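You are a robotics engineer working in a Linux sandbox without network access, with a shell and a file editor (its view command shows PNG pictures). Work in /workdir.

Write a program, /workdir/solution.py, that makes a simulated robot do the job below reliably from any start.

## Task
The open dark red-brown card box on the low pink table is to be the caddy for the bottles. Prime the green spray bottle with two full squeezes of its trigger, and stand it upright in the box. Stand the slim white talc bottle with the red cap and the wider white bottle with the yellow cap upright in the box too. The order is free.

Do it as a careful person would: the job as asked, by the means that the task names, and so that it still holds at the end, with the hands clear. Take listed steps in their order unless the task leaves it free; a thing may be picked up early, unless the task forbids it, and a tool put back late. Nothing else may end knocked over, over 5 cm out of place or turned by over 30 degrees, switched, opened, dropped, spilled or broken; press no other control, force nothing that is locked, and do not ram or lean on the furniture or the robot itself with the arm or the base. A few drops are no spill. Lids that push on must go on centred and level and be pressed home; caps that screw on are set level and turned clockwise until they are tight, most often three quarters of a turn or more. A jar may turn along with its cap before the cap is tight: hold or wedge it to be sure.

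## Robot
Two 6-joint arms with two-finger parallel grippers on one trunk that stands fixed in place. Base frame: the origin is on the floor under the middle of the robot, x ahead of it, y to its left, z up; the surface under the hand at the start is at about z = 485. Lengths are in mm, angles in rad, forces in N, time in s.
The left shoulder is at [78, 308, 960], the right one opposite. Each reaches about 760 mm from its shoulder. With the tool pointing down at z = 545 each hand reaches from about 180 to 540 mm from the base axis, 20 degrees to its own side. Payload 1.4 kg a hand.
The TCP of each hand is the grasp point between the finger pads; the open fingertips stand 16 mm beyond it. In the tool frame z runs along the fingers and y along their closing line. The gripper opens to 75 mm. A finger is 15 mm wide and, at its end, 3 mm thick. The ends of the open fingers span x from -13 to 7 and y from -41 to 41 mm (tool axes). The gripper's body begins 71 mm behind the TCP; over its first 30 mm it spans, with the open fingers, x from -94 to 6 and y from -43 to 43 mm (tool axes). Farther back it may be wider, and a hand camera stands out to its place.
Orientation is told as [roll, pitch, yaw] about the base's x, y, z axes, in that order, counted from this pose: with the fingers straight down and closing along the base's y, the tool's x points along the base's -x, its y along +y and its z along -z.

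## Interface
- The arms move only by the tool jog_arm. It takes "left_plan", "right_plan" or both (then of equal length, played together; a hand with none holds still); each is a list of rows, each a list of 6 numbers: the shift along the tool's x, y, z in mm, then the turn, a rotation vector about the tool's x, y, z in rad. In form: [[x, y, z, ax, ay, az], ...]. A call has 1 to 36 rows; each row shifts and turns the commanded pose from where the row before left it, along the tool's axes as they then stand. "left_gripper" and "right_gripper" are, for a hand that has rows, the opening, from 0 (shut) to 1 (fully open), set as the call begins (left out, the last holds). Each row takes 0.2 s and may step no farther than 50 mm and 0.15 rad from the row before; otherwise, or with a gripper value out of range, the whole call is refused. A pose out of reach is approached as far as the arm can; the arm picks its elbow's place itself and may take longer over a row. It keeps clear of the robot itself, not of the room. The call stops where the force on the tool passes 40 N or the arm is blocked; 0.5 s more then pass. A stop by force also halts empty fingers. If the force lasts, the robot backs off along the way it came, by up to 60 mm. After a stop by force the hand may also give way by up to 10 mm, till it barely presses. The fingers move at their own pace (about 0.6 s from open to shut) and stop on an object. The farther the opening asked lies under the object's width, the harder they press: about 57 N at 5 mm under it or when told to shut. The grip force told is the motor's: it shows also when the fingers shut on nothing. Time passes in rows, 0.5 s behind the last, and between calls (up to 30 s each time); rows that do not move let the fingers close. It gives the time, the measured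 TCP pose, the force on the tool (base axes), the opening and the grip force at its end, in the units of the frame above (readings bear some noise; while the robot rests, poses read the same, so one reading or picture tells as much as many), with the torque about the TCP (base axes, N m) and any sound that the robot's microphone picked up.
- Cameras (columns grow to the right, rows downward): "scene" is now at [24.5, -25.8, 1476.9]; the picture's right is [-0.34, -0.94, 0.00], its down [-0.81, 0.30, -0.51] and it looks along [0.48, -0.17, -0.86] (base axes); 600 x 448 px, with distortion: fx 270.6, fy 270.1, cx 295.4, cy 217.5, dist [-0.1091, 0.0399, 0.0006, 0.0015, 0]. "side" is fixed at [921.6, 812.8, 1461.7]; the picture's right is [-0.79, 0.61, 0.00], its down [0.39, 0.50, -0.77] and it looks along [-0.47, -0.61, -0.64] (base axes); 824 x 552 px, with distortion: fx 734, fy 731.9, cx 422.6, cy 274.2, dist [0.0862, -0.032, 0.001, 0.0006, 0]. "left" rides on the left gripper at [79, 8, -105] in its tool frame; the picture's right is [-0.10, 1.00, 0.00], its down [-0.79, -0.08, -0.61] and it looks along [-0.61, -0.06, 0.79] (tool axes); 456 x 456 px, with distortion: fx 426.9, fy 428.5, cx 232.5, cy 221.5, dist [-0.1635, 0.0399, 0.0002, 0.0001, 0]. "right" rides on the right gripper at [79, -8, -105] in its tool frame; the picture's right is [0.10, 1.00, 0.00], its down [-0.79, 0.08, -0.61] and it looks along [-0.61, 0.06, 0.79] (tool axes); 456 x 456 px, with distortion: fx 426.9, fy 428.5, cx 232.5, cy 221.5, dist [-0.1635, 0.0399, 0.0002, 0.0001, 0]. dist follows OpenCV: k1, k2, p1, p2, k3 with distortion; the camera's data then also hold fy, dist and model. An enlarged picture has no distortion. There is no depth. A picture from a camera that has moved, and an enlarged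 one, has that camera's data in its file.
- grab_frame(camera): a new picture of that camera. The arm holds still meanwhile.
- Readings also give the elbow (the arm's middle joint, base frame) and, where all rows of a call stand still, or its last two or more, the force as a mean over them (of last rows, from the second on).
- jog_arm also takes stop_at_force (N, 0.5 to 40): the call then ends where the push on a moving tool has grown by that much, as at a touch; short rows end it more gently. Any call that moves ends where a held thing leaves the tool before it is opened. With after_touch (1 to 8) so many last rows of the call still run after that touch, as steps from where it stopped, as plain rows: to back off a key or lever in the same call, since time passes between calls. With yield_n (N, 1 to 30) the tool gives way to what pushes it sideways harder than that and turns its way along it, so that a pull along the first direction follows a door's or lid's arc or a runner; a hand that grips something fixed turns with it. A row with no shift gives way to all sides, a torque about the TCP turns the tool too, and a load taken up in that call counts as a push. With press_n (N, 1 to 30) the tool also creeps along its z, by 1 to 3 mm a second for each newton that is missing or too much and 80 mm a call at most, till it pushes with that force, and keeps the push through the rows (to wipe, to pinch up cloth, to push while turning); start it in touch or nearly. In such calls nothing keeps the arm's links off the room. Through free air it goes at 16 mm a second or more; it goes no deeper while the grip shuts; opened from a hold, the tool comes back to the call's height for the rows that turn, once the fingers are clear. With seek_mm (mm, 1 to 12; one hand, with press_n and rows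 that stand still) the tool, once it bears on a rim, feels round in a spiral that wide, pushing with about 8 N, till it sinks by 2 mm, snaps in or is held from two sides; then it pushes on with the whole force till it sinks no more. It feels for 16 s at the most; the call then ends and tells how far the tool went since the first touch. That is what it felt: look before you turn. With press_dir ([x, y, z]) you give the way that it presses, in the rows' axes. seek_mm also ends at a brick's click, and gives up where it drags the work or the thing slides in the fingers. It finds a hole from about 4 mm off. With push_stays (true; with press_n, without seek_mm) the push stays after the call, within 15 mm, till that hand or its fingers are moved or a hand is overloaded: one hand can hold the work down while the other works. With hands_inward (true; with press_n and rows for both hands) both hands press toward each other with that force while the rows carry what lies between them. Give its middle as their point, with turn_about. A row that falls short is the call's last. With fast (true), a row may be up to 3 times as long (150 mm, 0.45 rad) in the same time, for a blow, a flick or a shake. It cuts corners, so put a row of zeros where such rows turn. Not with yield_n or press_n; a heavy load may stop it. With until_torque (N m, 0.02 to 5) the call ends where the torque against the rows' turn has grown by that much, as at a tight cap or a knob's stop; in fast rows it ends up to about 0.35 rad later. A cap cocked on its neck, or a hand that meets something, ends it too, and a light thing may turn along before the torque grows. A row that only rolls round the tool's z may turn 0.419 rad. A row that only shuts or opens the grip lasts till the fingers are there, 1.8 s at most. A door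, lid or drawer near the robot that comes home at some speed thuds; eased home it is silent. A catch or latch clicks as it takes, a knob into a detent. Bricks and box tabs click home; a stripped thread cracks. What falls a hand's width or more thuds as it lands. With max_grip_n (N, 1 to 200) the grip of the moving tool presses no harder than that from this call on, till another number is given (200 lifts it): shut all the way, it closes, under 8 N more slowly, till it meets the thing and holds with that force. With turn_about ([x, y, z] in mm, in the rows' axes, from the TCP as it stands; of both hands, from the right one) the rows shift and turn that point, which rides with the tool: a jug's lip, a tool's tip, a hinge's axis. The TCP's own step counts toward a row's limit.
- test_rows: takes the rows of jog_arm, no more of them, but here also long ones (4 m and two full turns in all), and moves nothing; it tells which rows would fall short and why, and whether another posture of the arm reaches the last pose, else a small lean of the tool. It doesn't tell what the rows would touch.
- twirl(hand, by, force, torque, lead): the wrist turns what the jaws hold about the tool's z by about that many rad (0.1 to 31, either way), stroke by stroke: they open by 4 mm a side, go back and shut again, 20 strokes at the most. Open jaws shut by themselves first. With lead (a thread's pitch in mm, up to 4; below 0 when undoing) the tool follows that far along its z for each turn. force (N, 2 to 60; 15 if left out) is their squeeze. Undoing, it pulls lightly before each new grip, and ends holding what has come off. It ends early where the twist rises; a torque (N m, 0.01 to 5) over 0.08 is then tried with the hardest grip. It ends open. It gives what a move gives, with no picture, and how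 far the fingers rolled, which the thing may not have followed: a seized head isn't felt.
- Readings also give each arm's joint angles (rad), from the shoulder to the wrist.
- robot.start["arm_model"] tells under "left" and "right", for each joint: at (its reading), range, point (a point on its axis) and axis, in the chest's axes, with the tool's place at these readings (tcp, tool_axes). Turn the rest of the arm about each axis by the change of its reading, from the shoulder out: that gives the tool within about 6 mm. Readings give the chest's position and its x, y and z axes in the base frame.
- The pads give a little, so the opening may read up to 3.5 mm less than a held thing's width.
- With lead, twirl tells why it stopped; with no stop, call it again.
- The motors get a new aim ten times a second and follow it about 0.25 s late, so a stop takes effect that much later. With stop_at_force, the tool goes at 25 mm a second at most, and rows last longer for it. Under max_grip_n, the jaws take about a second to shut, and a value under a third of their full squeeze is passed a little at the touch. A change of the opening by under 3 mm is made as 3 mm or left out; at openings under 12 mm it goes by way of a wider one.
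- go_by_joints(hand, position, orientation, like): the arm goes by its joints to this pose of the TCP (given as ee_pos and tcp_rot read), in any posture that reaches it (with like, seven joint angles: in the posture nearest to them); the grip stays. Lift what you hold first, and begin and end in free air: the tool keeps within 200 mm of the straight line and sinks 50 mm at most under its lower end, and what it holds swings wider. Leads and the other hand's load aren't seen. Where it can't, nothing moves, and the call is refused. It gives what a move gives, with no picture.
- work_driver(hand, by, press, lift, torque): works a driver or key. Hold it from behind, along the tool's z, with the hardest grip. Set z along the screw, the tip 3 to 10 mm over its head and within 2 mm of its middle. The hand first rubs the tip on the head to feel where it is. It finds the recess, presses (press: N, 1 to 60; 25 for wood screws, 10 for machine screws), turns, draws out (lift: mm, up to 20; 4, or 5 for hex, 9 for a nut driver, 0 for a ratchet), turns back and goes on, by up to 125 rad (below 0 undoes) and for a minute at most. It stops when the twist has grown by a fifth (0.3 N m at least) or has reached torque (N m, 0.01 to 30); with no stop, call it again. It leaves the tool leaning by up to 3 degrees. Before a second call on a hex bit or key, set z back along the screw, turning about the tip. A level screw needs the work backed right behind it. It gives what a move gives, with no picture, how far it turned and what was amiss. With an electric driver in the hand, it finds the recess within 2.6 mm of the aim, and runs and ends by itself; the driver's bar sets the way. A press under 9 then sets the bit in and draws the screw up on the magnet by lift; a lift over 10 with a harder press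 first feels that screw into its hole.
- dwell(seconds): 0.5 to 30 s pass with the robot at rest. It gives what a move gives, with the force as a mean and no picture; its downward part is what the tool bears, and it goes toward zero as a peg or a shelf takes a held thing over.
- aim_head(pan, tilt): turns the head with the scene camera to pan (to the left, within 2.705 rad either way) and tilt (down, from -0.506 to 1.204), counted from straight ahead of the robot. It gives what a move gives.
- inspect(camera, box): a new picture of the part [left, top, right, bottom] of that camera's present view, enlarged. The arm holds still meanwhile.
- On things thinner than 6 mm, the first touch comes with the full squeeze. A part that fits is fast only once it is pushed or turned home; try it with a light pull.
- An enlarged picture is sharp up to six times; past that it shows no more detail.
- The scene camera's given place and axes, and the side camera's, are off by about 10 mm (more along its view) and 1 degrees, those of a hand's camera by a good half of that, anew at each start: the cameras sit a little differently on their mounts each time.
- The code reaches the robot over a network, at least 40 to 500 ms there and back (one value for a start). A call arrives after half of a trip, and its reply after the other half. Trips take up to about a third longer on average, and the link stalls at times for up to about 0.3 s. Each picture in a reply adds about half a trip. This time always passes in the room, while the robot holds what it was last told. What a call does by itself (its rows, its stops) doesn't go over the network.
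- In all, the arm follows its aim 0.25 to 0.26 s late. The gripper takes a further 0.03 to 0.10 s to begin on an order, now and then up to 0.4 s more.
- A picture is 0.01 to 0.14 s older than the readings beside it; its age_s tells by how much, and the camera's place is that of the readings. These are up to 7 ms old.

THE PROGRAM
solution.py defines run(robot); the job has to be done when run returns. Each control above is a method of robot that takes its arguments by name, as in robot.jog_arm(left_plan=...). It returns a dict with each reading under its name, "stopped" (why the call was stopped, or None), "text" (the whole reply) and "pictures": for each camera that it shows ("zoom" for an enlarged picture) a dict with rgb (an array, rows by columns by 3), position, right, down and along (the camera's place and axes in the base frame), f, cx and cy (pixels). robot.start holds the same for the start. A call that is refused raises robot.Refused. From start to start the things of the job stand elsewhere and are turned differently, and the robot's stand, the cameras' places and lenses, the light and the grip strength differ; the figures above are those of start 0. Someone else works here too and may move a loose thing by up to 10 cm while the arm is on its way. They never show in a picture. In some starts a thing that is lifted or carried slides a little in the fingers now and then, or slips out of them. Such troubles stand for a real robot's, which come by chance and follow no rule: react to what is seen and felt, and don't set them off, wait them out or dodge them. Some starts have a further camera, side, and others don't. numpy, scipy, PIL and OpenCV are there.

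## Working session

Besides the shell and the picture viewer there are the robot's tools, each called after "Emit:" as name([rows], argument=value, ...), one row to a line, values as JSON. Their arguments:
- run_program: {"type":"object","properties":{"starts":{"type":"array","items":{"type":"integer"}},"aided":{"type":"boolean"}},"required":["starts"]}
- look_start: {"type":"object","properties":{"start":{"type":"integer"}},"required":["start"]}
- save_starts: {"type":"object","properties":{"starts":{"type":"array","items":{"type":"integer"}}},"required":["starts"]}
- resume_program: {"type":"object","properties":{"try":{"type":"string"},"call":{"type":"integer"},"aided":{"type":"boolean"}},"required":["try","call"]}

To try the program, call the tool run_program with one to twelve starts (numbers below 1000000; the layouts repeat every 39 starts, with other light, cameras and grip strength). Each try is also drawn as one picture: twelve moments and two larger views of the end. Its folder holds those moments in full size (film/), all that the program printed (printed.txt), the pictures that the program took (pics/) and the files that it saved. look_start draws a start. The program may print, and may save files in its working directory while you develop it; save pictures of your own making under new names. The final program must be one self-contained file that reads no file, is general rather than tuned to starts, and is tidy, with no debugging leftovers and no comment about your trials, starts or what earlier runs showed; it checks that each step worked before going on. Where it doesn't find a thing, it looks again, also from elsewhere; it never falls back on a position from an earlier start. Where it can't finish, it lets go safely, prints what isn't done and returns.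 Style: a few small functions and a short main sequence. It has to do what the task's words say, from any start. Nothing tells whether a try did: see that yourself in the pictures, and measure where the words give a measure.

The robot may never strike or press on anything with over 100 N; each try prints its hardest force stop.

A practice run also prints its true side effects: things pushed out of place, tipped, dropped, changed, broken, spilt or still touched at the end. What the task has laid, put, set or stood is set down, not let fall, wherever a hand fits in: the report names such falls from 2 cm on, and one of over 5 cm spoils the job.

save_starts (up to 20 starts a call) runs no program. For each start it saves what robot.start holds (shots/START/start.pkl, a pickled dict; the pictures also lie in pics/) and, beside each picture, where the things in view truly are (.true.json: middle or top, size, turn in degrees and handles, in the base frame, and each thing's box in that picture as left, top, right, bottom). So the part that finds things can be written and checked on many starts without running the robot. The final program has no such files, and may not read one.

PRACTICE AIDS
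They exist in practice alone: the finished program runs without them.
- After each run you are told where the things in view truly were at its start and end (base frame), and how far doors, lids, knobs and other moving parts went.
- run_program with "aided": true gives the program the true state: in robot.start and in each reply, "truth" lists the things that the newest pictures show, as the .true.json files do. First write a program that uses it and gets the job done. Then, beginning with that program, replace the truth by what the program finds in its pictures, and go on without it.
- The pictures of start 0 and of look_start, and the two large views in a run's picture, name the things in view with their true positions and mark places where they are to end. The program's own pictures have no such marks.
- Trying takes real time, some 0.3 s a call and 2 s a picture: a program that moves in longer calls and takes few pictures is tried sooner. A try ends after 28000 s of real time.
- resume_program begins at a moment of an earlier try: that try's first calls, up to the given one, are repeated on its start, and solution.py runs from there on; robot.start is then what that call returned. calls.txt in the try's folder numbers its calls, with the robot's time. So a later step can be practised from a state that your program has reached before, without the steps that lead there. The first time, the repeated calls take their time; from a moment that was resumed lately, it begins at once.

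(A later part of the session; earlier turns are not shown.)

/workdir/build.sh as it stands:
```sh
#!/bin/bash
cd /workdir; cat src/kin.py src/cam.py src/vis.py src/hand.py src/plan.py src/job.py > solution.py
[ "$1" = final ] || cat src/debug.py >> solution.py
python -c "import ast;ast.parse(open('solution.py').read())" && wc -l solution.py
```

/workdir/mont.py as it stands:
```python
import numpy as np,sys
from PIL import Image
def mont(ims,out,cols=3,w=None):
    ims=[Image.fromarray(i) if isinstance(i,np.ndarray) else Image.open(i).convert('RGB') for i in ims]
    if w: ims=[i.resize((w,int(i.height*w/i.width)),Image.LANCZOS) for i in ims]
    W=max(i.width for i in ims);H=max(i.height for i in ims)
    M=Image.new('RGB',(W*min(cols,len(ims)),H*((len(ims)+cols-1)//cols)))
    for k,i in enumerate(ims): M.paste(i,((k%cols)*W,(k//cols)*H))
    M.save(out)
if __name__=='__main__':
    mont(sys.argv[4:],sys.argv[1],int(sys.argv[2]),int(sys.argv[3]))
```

```bash
cd /workdir && sed -n 860,1305p solution.py
```

```text
        """A pose from which the hand's camera sees the point well, past the fingers and what they hold."""
        heading, tilt, distance, aside = grid(np.radians(np.arange(0, 360, 15)), np.radians(np.arange(-30, 61, 10)),
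                                              np.arange(nearest, 600, 50), (-0.27, 0.27) if hand.load else (0,))
        axes = tool_axes(heading, tilt)
        seen = CAMERA + distance[:, None] * (np.array([-0.42, 0, 0.9]) + np.outer(aside, [0, 1, 0]))
        poses = pose(point - (axes @ seen[..., None])[..., 0], axes)
        cost = self.cost(hand, [(poses, 75, 0)], None, hand.carried(), 50)
        cost += (distance / 250) ** 2 + ((tilt + 0.15) / 0.6) ** 2
        sight_line = point + np.linspace(0.25, 1, 12)[:, None, None] * (apply(poses, CAMERA[None])[:, 0] - point)
        for name, T in {**self.things, "trunk": np.eye(4)}.items():
            cost += 4 * (1 - distance_to(name, T, sight_line).min(0) / 50).clip(0, 2) * (norm(T[:2, 3] - point[:2]) > 20)
        cost += 2 * hand.unease(poses) + np.maximum(lowest - poses[:, 2, 3], 0)
        require(cost.min() < 2 * TOO_DEAR, f"the {hand.side} hand has no viewpoint on {point[:2].round()}")
        return poses[np.argmin(cost)]

    def way(self, hand, goal):
        """Paths of joint angles to the goal, each with its least room: up and out as far as need be, across and down.

        A bottle is rather carried round things than high above them, yet so that it clears them if it slides in the
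        fingers. A straight elbow is avoided, as it makes the joints' friction read as a large force.
        """
        start, ways = hand.pose, []
        levels = np.arange(min(start[2, 3], goal[2, 3]), 1000, 30)
        detours = rings((0, 90), (0, 160))[::2] if hand.load else []
        for level, (least_x, detour) in product(levels, [(0, 0), (330, 0), (420, 0), *product([0], detours)]):
            least = [least_x, -np.inf, level]
            above_start, above_goal = (pose(np.maximum(T[:3, 3], least), T[:3, :3]) for T in (start, goal))
            above_goal[:3, 3] += detour
            rise, sink = hand.line(start, above_start), hand.line(above_goal, goal)
            for across in hand.sweeps(rise[-1], sink[0]):
                q = np.vstack([rise, across, sink])
                steps = norm(np.diff(q, axis=0) * [400, 400, 300, 200, 200, 60], axis=1)
                room = self.clearance(hand, q, hand.gap, None, hand.carried())
                unease = 1 + 60 * np.exp(-room / 14) + 300 * np.exp(-room.clip(0) / 4) + hand.unease(hand.tool(q))
                unease += penalty(q[:, 2] - LOW[2] + 0.1, 0.25)
                if hand.load:
                    unease += 300 * np.exp(-self.gaps(hand.load, SLID @ hand.tool(q) @ hand.hold, []).clip(0) / 4)
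                ways.append(((steps + (steps / 20) ** 2) @ unease[1:], room, (rise, across, sink)))
        _, room, paths = min(ways, key=lambda way: way[0])
        require(room.min() > min(room[0], room[-1], 5) - 10, f"the {hand.side} hand has no free way")
        return zip(paths, map(np.min, np.split(room, [len(paths[0]), -len(paths[2])])))

    def gaps(self, name, places, ignore):
        """The least gap between a bottle at each of the places and the other things."""
        points = apply(places, BALLS[name][:, :3])
        gaps = [distance_to(other, T, points) - BALLS[name][:, 3] for other, T in self.things.items() if other not in ignore]
        return np.min(gaps, (0, 2), initial=500) if gaps else np.full(len(places), 500)

    def slots(self, name, last):
        """Places in the box and their costs; all but the last bottle keep near the walls."""
        radius = BALLS[name][0, 3]
        x, y, yaw = grid(*np.outer(BOX_INSIDE - radius - WALL_GAP, np.linspace(-1, 1, 9 if name == "spray" else 5)),
                         np.radians(np.arange(0, 360, 22.5 if name == "spray" else 360)))
        places = pose(np.c_[x, y, BOX_FLOOR + 0 * x], about("z", yaw))
        walls = (BOX_INSIDE - np.abs(apply(places, BALLS[name][:2, :3])[..., :2])).min(1) - radius
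        places = self.things["box"] @ places
        cost = penalty(walls.min(1), 22) + penalty(self.gaps(name, places, [name, "box"]), 22)
        cost += 0 if last else (walls.sum(1) - 2 * WALL_GAP) / 3
        best = np.argsort(cost)[:min(400, (cost < 40).sum())]
        return places[best], cost[best]

    def stations(self, name):
        """Free places on the table, between where things stood, at which a bottle can be taken anew."""
        fence = ConvexHull(self.spots, qhull_options="QJ").equations
        x, y, yaw = grid(*(np.arange(low, high, 45) for low, high in zip(self.spots.min(0), self.spots.max(0))),
                         np.radians(np.arange(0, 360, 30 if name == "spray" else 360)))
        places = pose(np.c_[x, y, TABLE + 0 * x], about("z", yaw))
        places = places[((np.c_[x, y] @ fence[:, :2].T + fence[:, 2]).max(1) < -5) & (x > 290)]
        if "box" in self.things:
            places = places[(np.abs((inv(self.things["box"]) @ places)[:, :2, 3]) > BOX_INSIDE).any(1)]
        cost = penalty(self.gaps(name, places, [name]), 35)
        return places[cost < 4], cost[cost < 4]

    def step(self, action, name, costs, place=None):
        hand, grasp, spin = np.unravel_index(np.argmin(costs), costs.shape)
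        choice = PINCHES if action == "prime" else GRASPS[name]
        return Step(action, name, self.hands[hand], choice[grasp], TAKING_SPINS[name][spin], place)

    def routes(self, name, take, put, to_prime, stations, fees):
        """By slot, the costs of going on from where the bottle is and by way of each station; also those of the grips."""
        places = np.vstack([self.things[name][None], stations])
        grip = np.vstack([take.min(-1)[None], self.grasp_costs(name, stations, GRASPS[name], SPINS[name]).min(-1)])
        onward, pinch = (grip + put[:, None]).min((2, 3)), None
        if to_prime:
            pinch = self.grasp_costs(name, places, PINCHES, SPINS[name]) + 2 * TOO_DEAR * (places[:, 2:3, 2:3, None] < PLUMB)
            relayed = (grip[1:] + (fees + onward[:, 1:])[..., None, None]).min(1, initial=np.inf)
            onward = pinch.min((1, 2, 3)) + (grip + np.minimum(put, relayed)[:, None]).min((2, 3))
        return onward + np.r_[0, fees + (grip[0] + grip[1:]).min((1, 2))], grip, pinch

    def ways_in(self, name, last, to_prime):
        """The cheapest ways to get a bottle to some different slots: cost, slot and first step.

        A station where the bottle has been put before is dearer, lest it be taken there again and again.
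        """
        (slots, slot_cost), (stations, fees) = self.slots(name, last), self.stations(name)
        fees = fees + RELAY + TOO_DEAR / 2 * repeats(stations, self.relays[name])
        take = self.grasp_costs(name, self.things[name][None], GRASPS[name], TAKING_SPINS[name])[0]
        put = self.grasp_costs(name, slots, GRASPS[name], SPINS[name]).min(-1) + slot_cost[:, None, None]
        costs, grip, pinch = self.routes(name, take, put, to_prime, stations[:0], fees[:0])
        if costs.min(initial=np.inf) > (24 if last else 14):
            costs, grip, pinch = self.routes(name, take, put, to_prime, stations, fees)
        ways = []
        for slot in np.argsort(costs.min(1)):
            via = np.argmin(costs[slot])
            if costs[slot, via] < 1.5 * TOO_DEAR and all(norm(slots[slot, :2, 3] - way[1][:2, 3]) > 45 for way in ways):
                if via:
                    step = self.step("shift", name, take + grip[via, ..., None], stations[via - 1])
                elif to_prime:
                    step = self.step("prime", name, pinch[0])
                else:
                    step = self.step("stow", name, take + put[slot, ..., None], inv(self.things["box"]) @ slots[slot])
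                ways.append((costs[slot, via], slots[slot], step))
        return ways[:1 if last else 4]

    def plan(self, names, to_prime, bound=np.inf):
        """The cost of a good order and arrangement for the bottles that are left, and its first step."""
        best = (min(bound, 2 * TOO_DEAR * len(names)), None)
        for name in names:
            others = [other for other in names if other != name]
            for cost, slot, step in self.ways_in(name, not others, to_prime and name == "spray"):
                if cost + 3 * len(others) < best[0]:
                    after = Layout(self.hands, {**self.things, name: slot}, self.spots, self.verge, self.relays)
                    cost += after.plan(others, to_prime, best[0] - cost)[0]
                    best = (cost, step) if cost < best[0] - 1e-6 else best
                if best[1] and best[0] < 14 * len(names):
                    return best
        return best


# ---------------------------------------------------------------- the job

SQUEEZES, ROUNDS, PATIENCE = 2, 20, 3
UNDER_THE_TRUNK = [(220, -200), (190, -300), (240, 40)]
ELSEWHERE = [(380, -320), (300, 250), (500, -100), (550, 250)]
VERGES, OFF_THE_RIM, EASINGS = (125, 200), (0, 12, 22), np.radians([0, -3, 3, -6, 6])


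class Job:
    """What is known of the table and what has been done so far, with the steps that do the rest."""

    def __init__(self, robot):
        self.robot, self.hands = robot, [Hand(robot, side) for side in BASE]
        self.things, self.spots, self.verge, self.head_error = {}, [], VERGES[0], None
        self.squeezes, self.stowed, self.upset, self.patience = 0, set(), set(), PATIENCE
        self.unsearched, self.last_pick, self.picked_at = {"flask"}, None, None
        self.relays = {name: [] for name in BOTTLES}

    @property
    def layout(self):
        return Layout(self.hands, self.things, self.spots, self.verge, self.relays)

    def travel(self, hand, goal):
        for path, room in self.layout.way(hand, goal):
            if np.ptp(path, axis=0).max() > 0.01:
                hand.follow(path, np.clip(room, 1.5 * SLOW, BRISK))
                require(apart(hand.pose, hand.tool(path[-1])) < 45, f"the {hand.side} hand doesn't get where it should")
                hand.slide(hand.tool(path[-1]), within=6)

    def park(self, but=None):
        for hand in self.hands:
            if hand is not but and apart(hand.pose, hand.rest) > 50:
                self.travel(hand, hand.rest)

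    def face(self, point, hand=None, lowest=0, nearest=280):
        """Bring a hand, the nearer one unless told, to a good viewpoint on the point; give that hand."""
        hand = hand or self.hands[int(point[1] < 100)]
        self.park(but=hand)
        self.travel(hand, self.layout.viewpoint(hand, np.maximum(point, [190, -np.inf, 0]), lowest, nearest))
        return hand

    def sees(self, hand, name, astray=3):
        """Whether the hand's camera finds the thing about where it should be; if so, its pose is updated."""
        T = hand.sight(name, self.things[name], astray)
        if T is not None:
            self.things[name] = T
        return T is not None

    def finds(self, hand, name):
        """The same, from a good viewpoint; an empty hand keeps far enough from the box to see all of it."""
        nearest = 400 if name == "box" and not (hand and hand.load) else 280
        return self.sees(self.face(centre_of(self.things[name], name), hand, nearest=nearest), name)

    def overview(self):
        """The head camera's view of the table, its place corrected by how large the box looks."""
        self.park()
        self.robot.aim_head(pan=0, tilt=1.15)
        camera = self.robot.start["pictures"]["scene"]
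        middle, half = np.array([camera["cx"], camera["cy"]]), camera["f"] * np.array([0.66, 0.49])
        box = np.r_[np.maximum(middle - half, 0), np.minimum(middle + half, camera["rgb"].shape[1::-1])]
        view = View(self.robot.inspect(camera="scene", box=box.astype(int).tolist())["pictures"]["zoom"])
        view.hide(PLATE)
        if self.head_error is None and (found := detect(view, "box", next(stances("box")))):
            self.head_error = (TABLE - found.pose[2, 3]) / view.pose[2, 2]
        view.pose = view.pose @ pose([0, 0, self.head_error or 0])
        return view

    def note(self, name, T):
        self.things[name] = T
        if all(norm(T[:2, 3] - other) > 20 for other in self.spots):
            self.spots.append(T[:2, 3])

    def pin_down(self, name, view):
        """Settle where and how a thing stands from this view and a second, near one; forget it if it isn't there."""
        spotted = list(spot(view, name))
        guesses = spotted + [self.things[name]] if name in self.things else spotted
        if not guesses:
            return
        self.things[name] = guesses[0]
        hand = self.face(np.mean([centre_of(T, name) for T in guesses], 0))
        views = view, hand.view()
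        self.things[name] = max(guesses + list(spot(views[1], name)), key=lambda T: likelihood(views, name, T))
        if self.sees(hand, name, astray=20):
            self.note(name, self.things[name])
            if upright(self.things[name]):
                self.upset.discard(name)
        else:
            del self.things[name]

    def survey(self):
        """Map the table with the head camera, and with the hands' cameras where that doesn't do."""
        view, needed = self.overview(), {"box", *BOTTLES}
        seen = {name: next(spot(view, name), None) for name in SHAPES} | {"posy": detect_posy(view)}
        standing = {name: T for name, T in seen.items() if T is not None and upright(T)}
        for name, T in standing.items():
            self.note(name, T)
            if name in self.stowed and (tipped := leaning(view, name, T)) is not None:
                self.things[name] = tipped
                self.upset.add(name)
        for hand in self.hands:
            if hand.doubt is ERROR_SPREAD and "box" in standing:
                require(self.finds(hand, "box"), "the box isn't where it was")
        for name in sorted(needed - set(standing) | self.upset):
            if name in self.upset or name not in self.things or not self.finds(None, name):
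                self.pin_down(name, view)
        for points, sought in ((UNDER_THE_TRUNK, needed | self.unsearched), (ELSEWHERE, needed)):
            for x, y in points:
                if missing := sought - set(self.things):
                    view = self.face([x, y, TABLE + 100], lowest=TABLE + 350).view()
                    for name in sorted(missing):
                        self.pin_down(name, view)
        self.unsearched = set()

    def stands_in_box(self, name):
        return ({name, "box"} <= set(self.things) and upright(self.things[name])
                and np.all(np.abs((inv(self.things["box"]) @ self.things[name])[:2, 3]) <= BOX_INSIDE))

    def left_over(self):
        """The bottles that haven't been set down in the box, or don't stand there any more."""
        return [name for name in BOTTLES if name not in self.stowed or not self.stands_in_box(name)]

    def next_step(self):
        """The first step of a plan for the bottles that are left; one in the box is moved only if that lets all in."""
        known = [name for name in BOTTLES if {name, "box"} <= set(self.things)]
        names = [name for name in known if name in self.left_over()]
        for more in [[]] + [[name] for name in known if names and name not in names]:
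            bound = 2 * TOO_DEAR if more else np.inf
            for self.verge in VERGES:
                if step := self.layout.plan(names + more, self.squeezes < SQUEEZES, bound)[1]:
                    return step
        return None

    def target(self, step):
        """The hand's pose for the step's grasp on the bottle as last seen, turned a little if the arm needs that."""
        hand, name, grasp, spins = step.hand, step.name, step.grasp, step.spin + EASINGS
        targets = spun(self.things[name], spins) @ grasp.pose
        costs = self.layout.grasp_cost(hand, name, grasp, targets)
        best = np.argmin(costs + askew_cost(grasp, spins) + (EASINGS / 0.015) ** 2)
        require(costs[best] < 2 * TOO_DEAR, f"the {TITLES[name]} is out of reach that way")
        return targets[best]

    def approach(self, step):
        """Come to within sight and a straight way of the grasp."""
        require(self.finds(step.hand, step.name), f"the {TITLES[step.name]} isn't where it was")
        self.travel(step.hand, self.target(step) @ pose(step.grasp.away * STAND_OFF))

    def close_in(self, step, astray=3):
        """Bring the open fingers round the bottle, looking at it on the way; give the pose aimed at."""
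        hand, name, grasp = step.hand, step.name, step.grasp
        for back in (45, 0):
            require(self.sees(hand, name, astray), f"the {TITLES[name]} isn't where it was")
            target = self.target(step)
            goal, hand.way_out = (target @ pose(grasp.away * far) for far in (back, STAND_OFF))
            if back:
                hand.grip(grasp.opening)
            hand.slide(goal, within=1.5)
            miss = step_between(goal, hand.pose)
            require(norm(miss[:3]) < 6 and norm(miss[3:]) < 0.1 + back / 500, f"the hand doesn't get to the {TITLES[name]}")
        return target

    def squeeze(self, hand):
        """Press the trigger home and let it go, the hand giving way so that the finger behind the collar stays put."""
        tailward = np.sign(dot(hand.pose[:3, 1], self.things["spray"][:3, 0]))
        hand.grip(65)
        hand.grip(0, force=30, aside=6 * tailward)
        pressed = hand.gap
        hand.grip(75, aside=-9 * tailward)
        require(40 < pressed < 55, f"the trigger wasn't pressed home: the fingers stopped {pressed:.0f} mm apart")

    def recentre(self, hand, grasp):
        """Follow a bottle that has shifted between the open fingers, so that it leans on neither as they draw back."""
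        for _ in range(2):
            if self.sees(hand, "spray", astray=10):
                aside = step_between(hand.pose, self.things["spray"] @ grasp.pose)[1]
                hand.slide(hand.pose @ pose([0, np.clip(aside, -10, 10), 0]))

    def prime(self, step):
        self.approach(step)
        while self.squeezes < SQUEEZES:
            self.close_in(step, astray=10 if self.squeezes else 3)
            self.squeeze(step.hand)
            self.squeezes += 1
            self.recentre(step.hand, step.grasp)
            step.hand.back_out()

    def pick(self, step):
        hand, name, grasp = step.hand, step.name, step.grasp
        self.approach(step)
        miss = step_between(self.close_in(step), hand.pose) * [1, 0, 1, 0, 1, 0]
        hand.grip(0)
        require(abs(hand.gap - grasp.width) < 6, f"the fingers didn't get the {TITLES[name]}")
        self.last_pick, self.picked_at = grasp, hand.pose
        del self.things[name]
        self.stowed.discard(name)
        hand.take_up(name, inv(stepped(grasp.pose, miss)))
        hand.slide(HOVER @ self.picked_at, within=8)
        hand.check_hold(hand.view())

    def hover(self, hand, places, fees=0):
        """Carry the bottle to above the one of these places that suits the arm best, and give that place."""
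        places = spun(places, SPINS[hand.load])
        costs = self.layout.grasp_cost(hand, hand.load, self.last_pick, places @ inv(hand.hold))
        require(costs.min(initial=np.inf) < 2 * TOO_DEAR, f"there is no room to put the {TITLES[hand.load]} down")
        costs += np.reshape(fees, (-1, 1)) + norm(places[..., :2, 3] - self.picked_at[:2, 3], axis=-1) / 50
        place = places.reshape(-1, 4, 4)[np.argmin(costs)]
        self.travel(hand, HOVER @ place @ inv(hand.hold))
        return place

    def hover_over_box(self, hand, slot):
        """The same for a slot of the box, or for another one if that has turned out much harder to reach."""
        box, (others, fees) = self.things["box"], self.layout.slots(hand.load, last=False)
        return inv(box) @ self.hover(hand, np.vstack([box @ slot[None], others]), np.r_[0, fees + TOO_DEAR / 2])

    def set_down(self, hand, *places, leeway=30):
        """Let go of the bottle at the first of these places where it comes down all the way."""
        name = hand.load
        for place in places:
            goal = place @ inv(hand.hold)
            hand.slide(HOVER @ goal, within=3)
            if -20 < hand.lower(goal) < leeway:
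                break
            hand.slide(HOVER @ goal, within=5)
            hand.check_hold(hand.view())
        else:
            raise Trouble(f"the {TITLES[name]} didn't come down where it should")
        hand.relax()
        hand.load, hand.way_out, self.things[name] = None, hand.pose @ pose(self.last_pick.away * STAND_OFF), place
        hand.grip(self.last_pick.opening)
        hand.back_out()
        require(self.sees(hand, name, astray=8), f"the {TITLES[name]} doesn't stand where it was put")

    def shift(self, step):
        self.pick(step)
        place = self.hover(step.hand, step.place[None])
        step.hand.check_hold(step.hand.view())
        self.set_down(step.hand, place)
        self.relays[step.name].append(step.place)

    def stow(self, step):
        """The heavy spray bottle would swing if the hand leant over to see the box, so it is looked at beforehand."""
        hand = step.hand
        require(self.finds(hand, "box"), "the box isn't where it was")
        self.pick(step)
        slot = self.hover_over_box(hand, step.place)
        if not self.sees(hand, "box") and step.name != "spray":
            require(self.finds(hand, "box"), "the box isn't where it was")
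            slot = self.hover_over_box(hand, step.place)
        inward = -np.r_[slot[:2, 3], 0] / (norm(slot[:2, 3]) + 1)
        self.set_down(hand, *self.things["box"] @ pose(np.outer(OFF_THE_RIM, inward)) @ slot)
        self.stowed.add(step.name)

    def do(self, step):
        """Carry a step out. After a failure the bottle is looked at closely, and that grasp is less liked."""
        tried = self.target(step)
        try:
            getattr(self, step.action)(step)
        except (Trouble, ValueError, self.robot.Refused):
            step.hand.mishaps.append(tried)
            step.hand.doubt = ERROR_SPREAD
            self.upset.add(step.name)
            raise

    def put_away(self, hand):
        """Stand the held bottle on a free place or, if the hand gets to none, put it back where it was taken."""
        hand.check_hold(hand.view())
        stations, fees = self.layout.stations(hand.load)
        place = self.hover(hand, np.vstack([stations, [self.picked_at @ hand.hold]]), np.r_[fees, TOO_DEAR])
        self.set_down(hand, place, leeway=80)

    def let_go(self):
        """Stand a held bottle on the table, and draw the hands away from the things."""
        for hand in self.hands:
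            if hand.load:
                hand.grip(0)
                hand.slide(pose(np.clip(TABLE + 350 - hand.pose[2, 3], 0, 40) * UP) @ hand.pose, within=8)
            if hand.load and hand.gap > 12:
                self.put_away(hand)
            hand.load = None
            if hand.gap < 73:
                hand.grip(min(hand.gap + 25, 75))
            hand.back_out()

    def advance(self):
        """With empty hands, map the table afresh and do the next step; look again if none is found for what is left."""
        self.let_go()
        self.survey()
        if step := self.next_step():
            self.do(step)
        else:
            self.patience = self.patience - 1 if self.left_over() else 0

    def withdraw(self):
        self.let_go()
        self.park()

    def report(self):
        if self.squeezes < SQUEEZES:
            print(f"Not done: the spray bottle has had {self.squeezes} of its {SQUEEZES} squeezes.")
        for name in self.left_over():
            print(f"Not done: the {TITLES[name]} hasn't been stood in the box.")


def attempt(robot, action):
    """Run an action, and print what went wrong if it doesn't run through."""
    try:
        action()
    except (Trouble, ValueError, RuntimeError, robot.Refused) as trouble:
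        print("Trouble:", trouble)


def run(robot):
    job = Job(robot)
    for _ in range(ROUNDS):
        if job.patience:
            attempt(robot, job.advance)
    attempt(robot, job.withdraw)
    job.report()
```

```bash
cd /workdir && sed -n 80,200p runs/060_start692/calls.txt | paste - - - - | cut -c1-200; ls runs/060_start692/pics | grep png | paste - - - - - - ; ls runs/060_start692/film
```

```text
80 193.2 s jog_arm	81 195.7 s jog_arm	82 196.8 s jog_arm	83 199.6 s jog_arm
84 199.9 s grab_frame	85 204.3 s jog_arm	86 209.7 s jog_arm	87 211.3 s jog_arm
88 211.7 s grab_frame	89 213.1 s jog_arm	90 214.3 s jog_arm	91 215.5 s jog_arm
92 216.7 s jog_arm	93 217.9 s jog_arm	94 219.2 s jog_arm	95 220.2 s jog_arm
96 221.2 s jog_arm	97 222.3 s jog_arm	98 223.3 s jog_arm	99 224.3 s jog_arm
100 225.3 s jog_arm	101 226.6 s jog_arm	102 228.0 s jog_arm	103 229.9 s jog_arm
104 233.1 s jog_arm	105 234.9 s jog_arm	106 235.2 s grab_frame	107 238.6 s jog_arm
108 242.6 s jog_arm	109 243.9 s aim_head	110 244.3 s inspect	111 251.1 s jog_arm
112 252.9 s jog_arm	113 253.2 s grab_frame	114 257.8 s jog_arm	115 259.2 s jog_arm
116 260.6 s jog_arm	117 262.1 s jog_arm	118 264.3 s dwell	119 265.8 s jog_arm
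120 267.4 s jog_arm	121 267.8 s grab_frame	122 269.8 s jog_arm	123 272.4 s jog_arm
124 273.9 s jog_arm	125 274.9 s jog_arm	126 275.2 s grab_frame	127 277.6 s jog_arm
128 279.4 s jog_arm	129 281.7 s jog_arm	130 283.3 s jog_arm	131 283.6 s grab_frame
132 284.9 s jog_arm	133 286.2 s jog_arm	134 286.5 s grab_frame	135 287.9 s jog_arm
136 291.1 s jog_arm	137 291.4 s grab_frame	138 293.3 s jog_arm	139 295.7 s jog_arm
140 296.7 s jog_arm	141 298.0 s jog_arm	142 298.3 s grab_frame	143 300.6 s jog_arm
144 301.6 s jog_arm	145 303.2 s jog_arm	146 305.5 s jog_arm	147 307.1 s jog_arm
148 307.5 s grab_frame	149 308.8 s jog_arm	150 310.0 s jog_arm	151 311.2 s jog_arm
152 311.6 s grab_frame	153 315.1 s jog_arm	154 319.0 s jog_arm	155 323.9 s jog_arm
156 325.3 s jog_arm	157 326.4 s jog_arm	158 327.7 s aim_head	159 328.0 s inspect
160 334.1 s jog_arm	161 336.5 s jog_arm	162 336.8 s grab_frame	163 340.2 s jog_arm
164 340.5 s grab_frame	165 344.1 s jog_arm	166 345.4 s jog_arm	167 345.7 s grab_frame
168 347.8 s jog_arm	169 350.0 s jog_arm	170 351.0 s jog_arm	171 351.3 s grab_frame
172 353.6 s jog_arm	173 354.8 s jog_arm	174 356.1 s jog_arm	175 358.6 s jog_arm
176 360.8 s jog_arm	177 363.3 s jog_arm	178 365.6 s dwell	179 367.9 s jog_arm
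180 371.4 s jog_arm	181 374.0 s jog_arm	182 375.8 s jog_arm	183 377.8 s jog_arm
184 380.3 s jog_arm	185 385.1 s jog_arm	186 386.5 s jog_arm	187 387.8 s aim_head
188 388.2 s inspect	189 392.0 s jog_arm	190 394.3 s jog_arm	191 395.5 s jog_arm
192 395.9 s grab_frame	193 398.4 s jog_arm	194 401.6 s jog_arm	195 404.7 s jog_arm
196 405.9 s jog_arm	197 406.3 s grab_frame	198 409.1 s jog_arm	199 409.4 s grab_frame
200 410.9 s jog_arm			
000_left.png	000_right.png	000_scene.png	000_side.png	010_zoom.png	014_left.png
021_right.png	026_right.png	028_right.png	029_right.png	036_left.png	038_left.png
042_left.png	046_left.png	054_left.png	059_left.png	079_left.png	084_zoom.png
088_left.png	092_left.png	095_left.png	098_left.png	104_left.png	109_left.png
129_left.png	134_zoom.png	137_left.png	146_left.png	152_left.png	157_left.png
160_left.png	164_left.png	169_left.png	176_left.png	180_left.png	188_zoom.png
191_left.png	193_left.png	197_left.png	201_left.png	220_zoom.png	224_left.png
230_right.png	232_right.png	236_right.png	241_right.png	245_left.png	249_right.png
254_left.png	258_zoom.png	260_right.png	262_right.png	265_right.png	268_right.png
273_left.png	278_right.png	282_left.png	288_zoom.png	290_right.png	292_right.png
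294_right.png	296_right.png	302_left.png	306_right.png	311_left.png	
00_0s.png
01_32s.png
02_82s.png
03_107s.png
04_135s.png
05_181s.png
06_216s.png
07_272s.png
08_344s.png
09_430s.png
10_509s.png
11_608s.png
```

View /workdir/runs/060_start692/film.png

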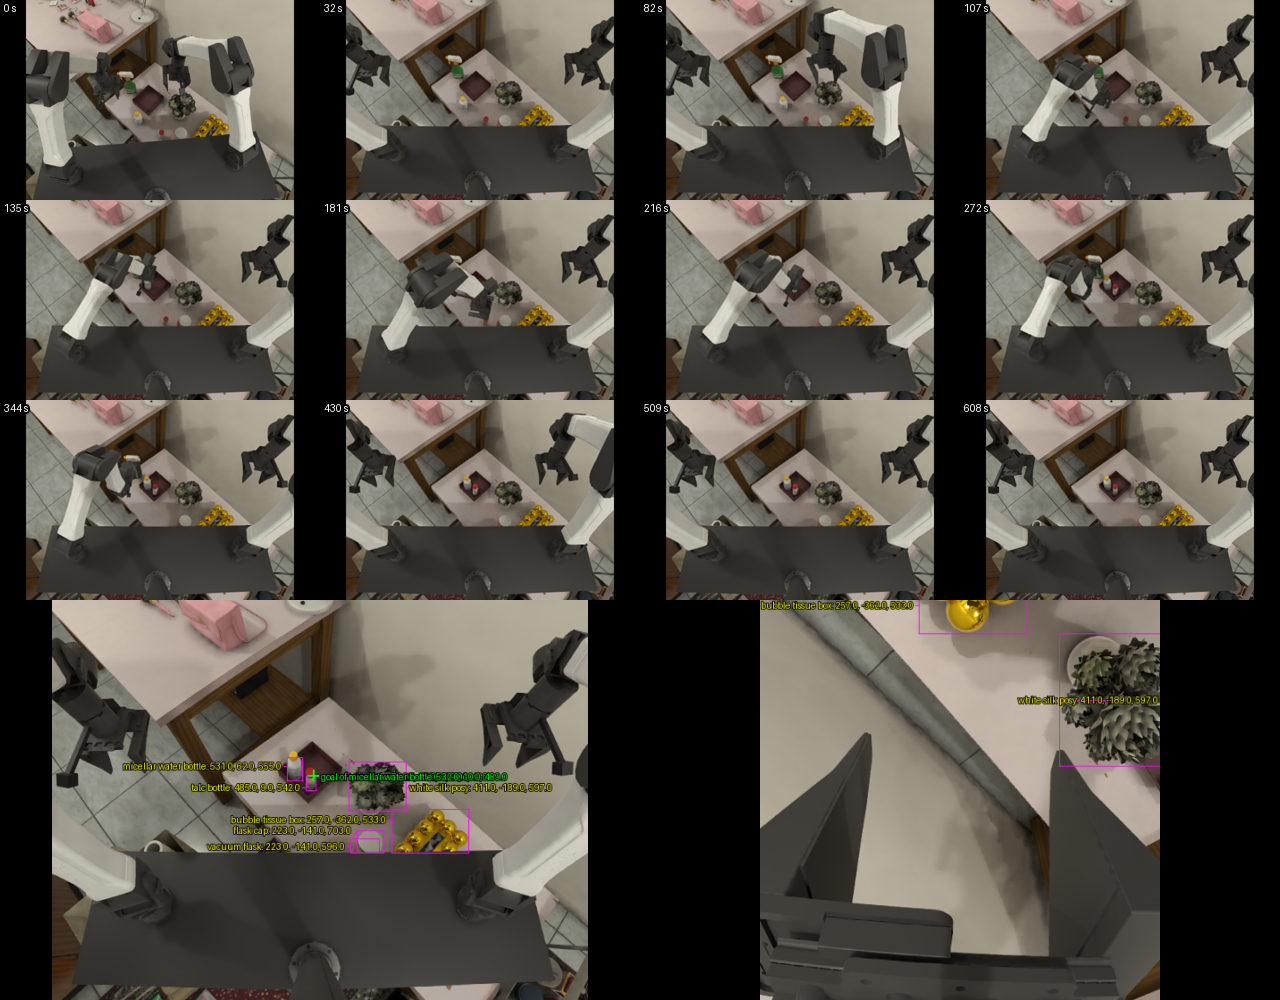

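```bash
cd /workdir && P=runs/060_start692/pics && python mont.py /tmp/m.png 3 420 $P/188_zoom.png $P/191_left.png $P/193_left.png $P/197_left.png $P/201_left.png $P/220_zoom.png
```

```text
(no output)
```

View /tmp/m.png

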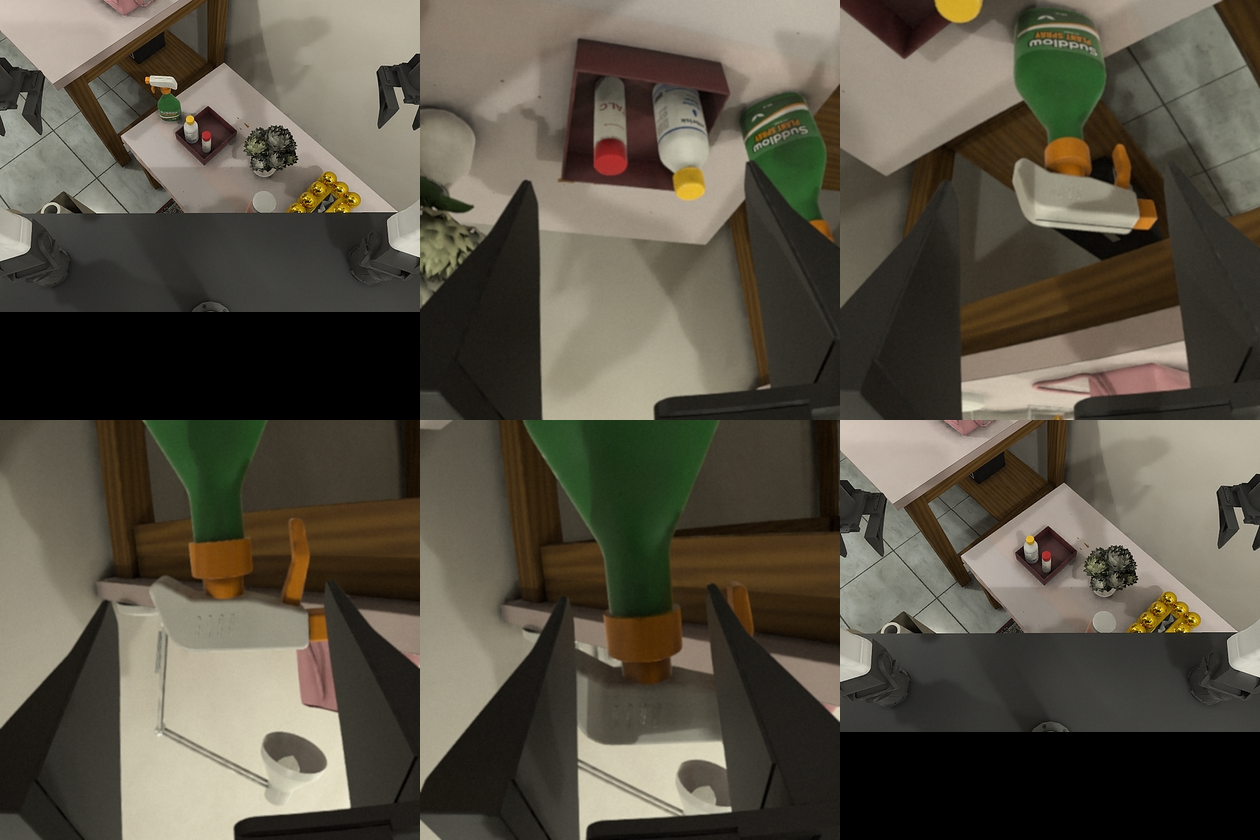

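```bash
cd /workdir && cat probe.py && cp probe.py solution.py
```

```text
def run(robot):
    s = robot.start
    print('t', s.get('t'), s['left_ee_pos'], s['left_tcp_rot'], s['left_finger_gap'], s.get('left_joint angles'), s.get('left_elbow'))
    print(s['text'][:600])
    for cam in ('left', 'side', 'scene'):
        try:
            r = robot.grab_frame(camera=cam)
        except robot.Refused as e:
            print(e); continue
        print(cam, [(t['name'], t['centre']) for t in r.get('truth') or [] if 'spray' in t['name']])
```

Emit:
resume_program(try="060_start692", call=178, aided=true)

```text
start 692: the program ran to its end; ended at 367 s after 3 calls; force stops 0; side effects: spray tipped; spray on the floor; spray was dropped, not set down; picture: runs/061_start692/film.png
truly, at the start (base frame, mm): water spray bottle trigger middle [628.0, 172.0, 665.0], turned to -0.0 degrees (shut 0.0, open 20.0); water spray bottle middle [626.0, 141.0, 597.0], turned -94.0 degrees; gift case top [532.0, 10.0, 489.0], turned -136.0 degrees; talc bottle middle [270.0, -54.0, 538.0], turned 124.0 degrees; micellar water bottle middle [389.0, 83.0, 551.0], turned -174.0 degrees; white silk posy middle [411.0, -189.0, 597.0], turned 45.0 degrees; lid middle [389.0, 83.0, 612.0], turned -174.0 degrees; flask cap middle [223.0, -141.0, 703.0], turned 45.0 degrees; talc bottle cap middle [270.0, -54.0, 585.0], turned 124.0 degrees; small vase middle [416.0, -192.0, 533.0], turned 45.0 degrees; vacuum flask middle [223.0, -141.0, 596.0], turned 45.0 degrees; keepsake box middle [532.0, 10.0, 510.0], turned -136.0 degrees; bubble tissue box middle [257.0, -362.0, 533.0], turned 42.0 degrees
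truly, at the end (base frame, mm): talc bottle middle [485.0, 9.0, 542.0], turned -143.0 degrees; micellar water bottle middle [531.0, 62.0, 555.0], turned -152.0 degrees; lid middle [531.0, 62.0, 616.0], turned -152.0 degrees; talc bottle cap middle [485.0, 9.0, 589.0], turned -143.0 degrees; keepsake box middle [532.0, 10.0, 510.0], turned -136.0 degrees; flask cap middle [223.0, -141.0, 703.0], turned 45.0 degrees; white silk posy middle [411.0, -189.0, 597.0], turned 45.0 degrees; soft handbag middle [941.0, 332.0, 823.0]; pink shoulder strap middle [997.0, 273.0, 782.0]; bubble tissue box middle [257.0, -362.0, 533.0], turned 42.0 degrees; desk lamp switch middle [1063.0, 36.0, 782.0], slid to -0.0 (shut 0.0, open 2.0); vacuum flask middle [223.0, -141.0, 596.0], turned 45.0 degrees
truly, parts that move: water spray bottle trigger turns from 0 (shut) to 20 (open) degrees: -0 at the start, -0 to 20 on the way, -0 at the end; desk lamp switch slides from 0 (shut) to 2 (open) mm: -0 at the start, -0 to -0 on the way, -0 at the end
t 365.6 [661.8, 132.8, 721.5] [-0.112, -1.201, 0.159] 0.0 [0.354, 1.227, 0.0, 1.487, -0.749, 1.936, 0.19] [312.0, 207.0, 1049.0]
t: 365.6
left_ee_pos: [661.8, 132.8, 721.5]
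left_tcp_rot: [-0.112, -1.201, 0.159]
left_wrist_force: [-0.8, 0.2, 0.4]
left_mean force: [-0.9, 0.44, 0.47]
left_wrist_torque: [-0.01, 0.0, -0.05]
left_finger_gap: 0.0
left_gripper_force: 45.2
left_joint angles: [0.354, 1.227, 0.0, 1.487, -0.749, 1.936, 0.19]
left_elbow: [312.0, 207.0, 1049.0]
right_ee_pos: [339.6, -410.4, 919.4]
right_tcp_rot: [0.023, -0.002, 0.042]
right_wrist_force: [0.3, 0.0, -1.3]
right_mean force: [-0.35, -0.17, -0.08]
right_wrist_torque: [-0.02, 0.0, 0.01]
right_finger_gap: 75.0
right_gripper_force: 0.1
right_joint angles: [-
left [('water spray bottle trigger', [680.0, 168.0, 16.0]), ('water spray bottle', [624.0, 120.0, 23.0])]
side [('water spray bottle trigger', [680.0, 168.0, 16.0]), ('water spray bottle', [624.0, 120.0, 23.0])]
scene [('water spray bottle', [624.0, 120.0, 23.0])]
```

```bash
cd /workdir && ./build.sh final && cmp solution.py old/solution_060_final.py && echo same
```

```text
1305 solution.py
same
```

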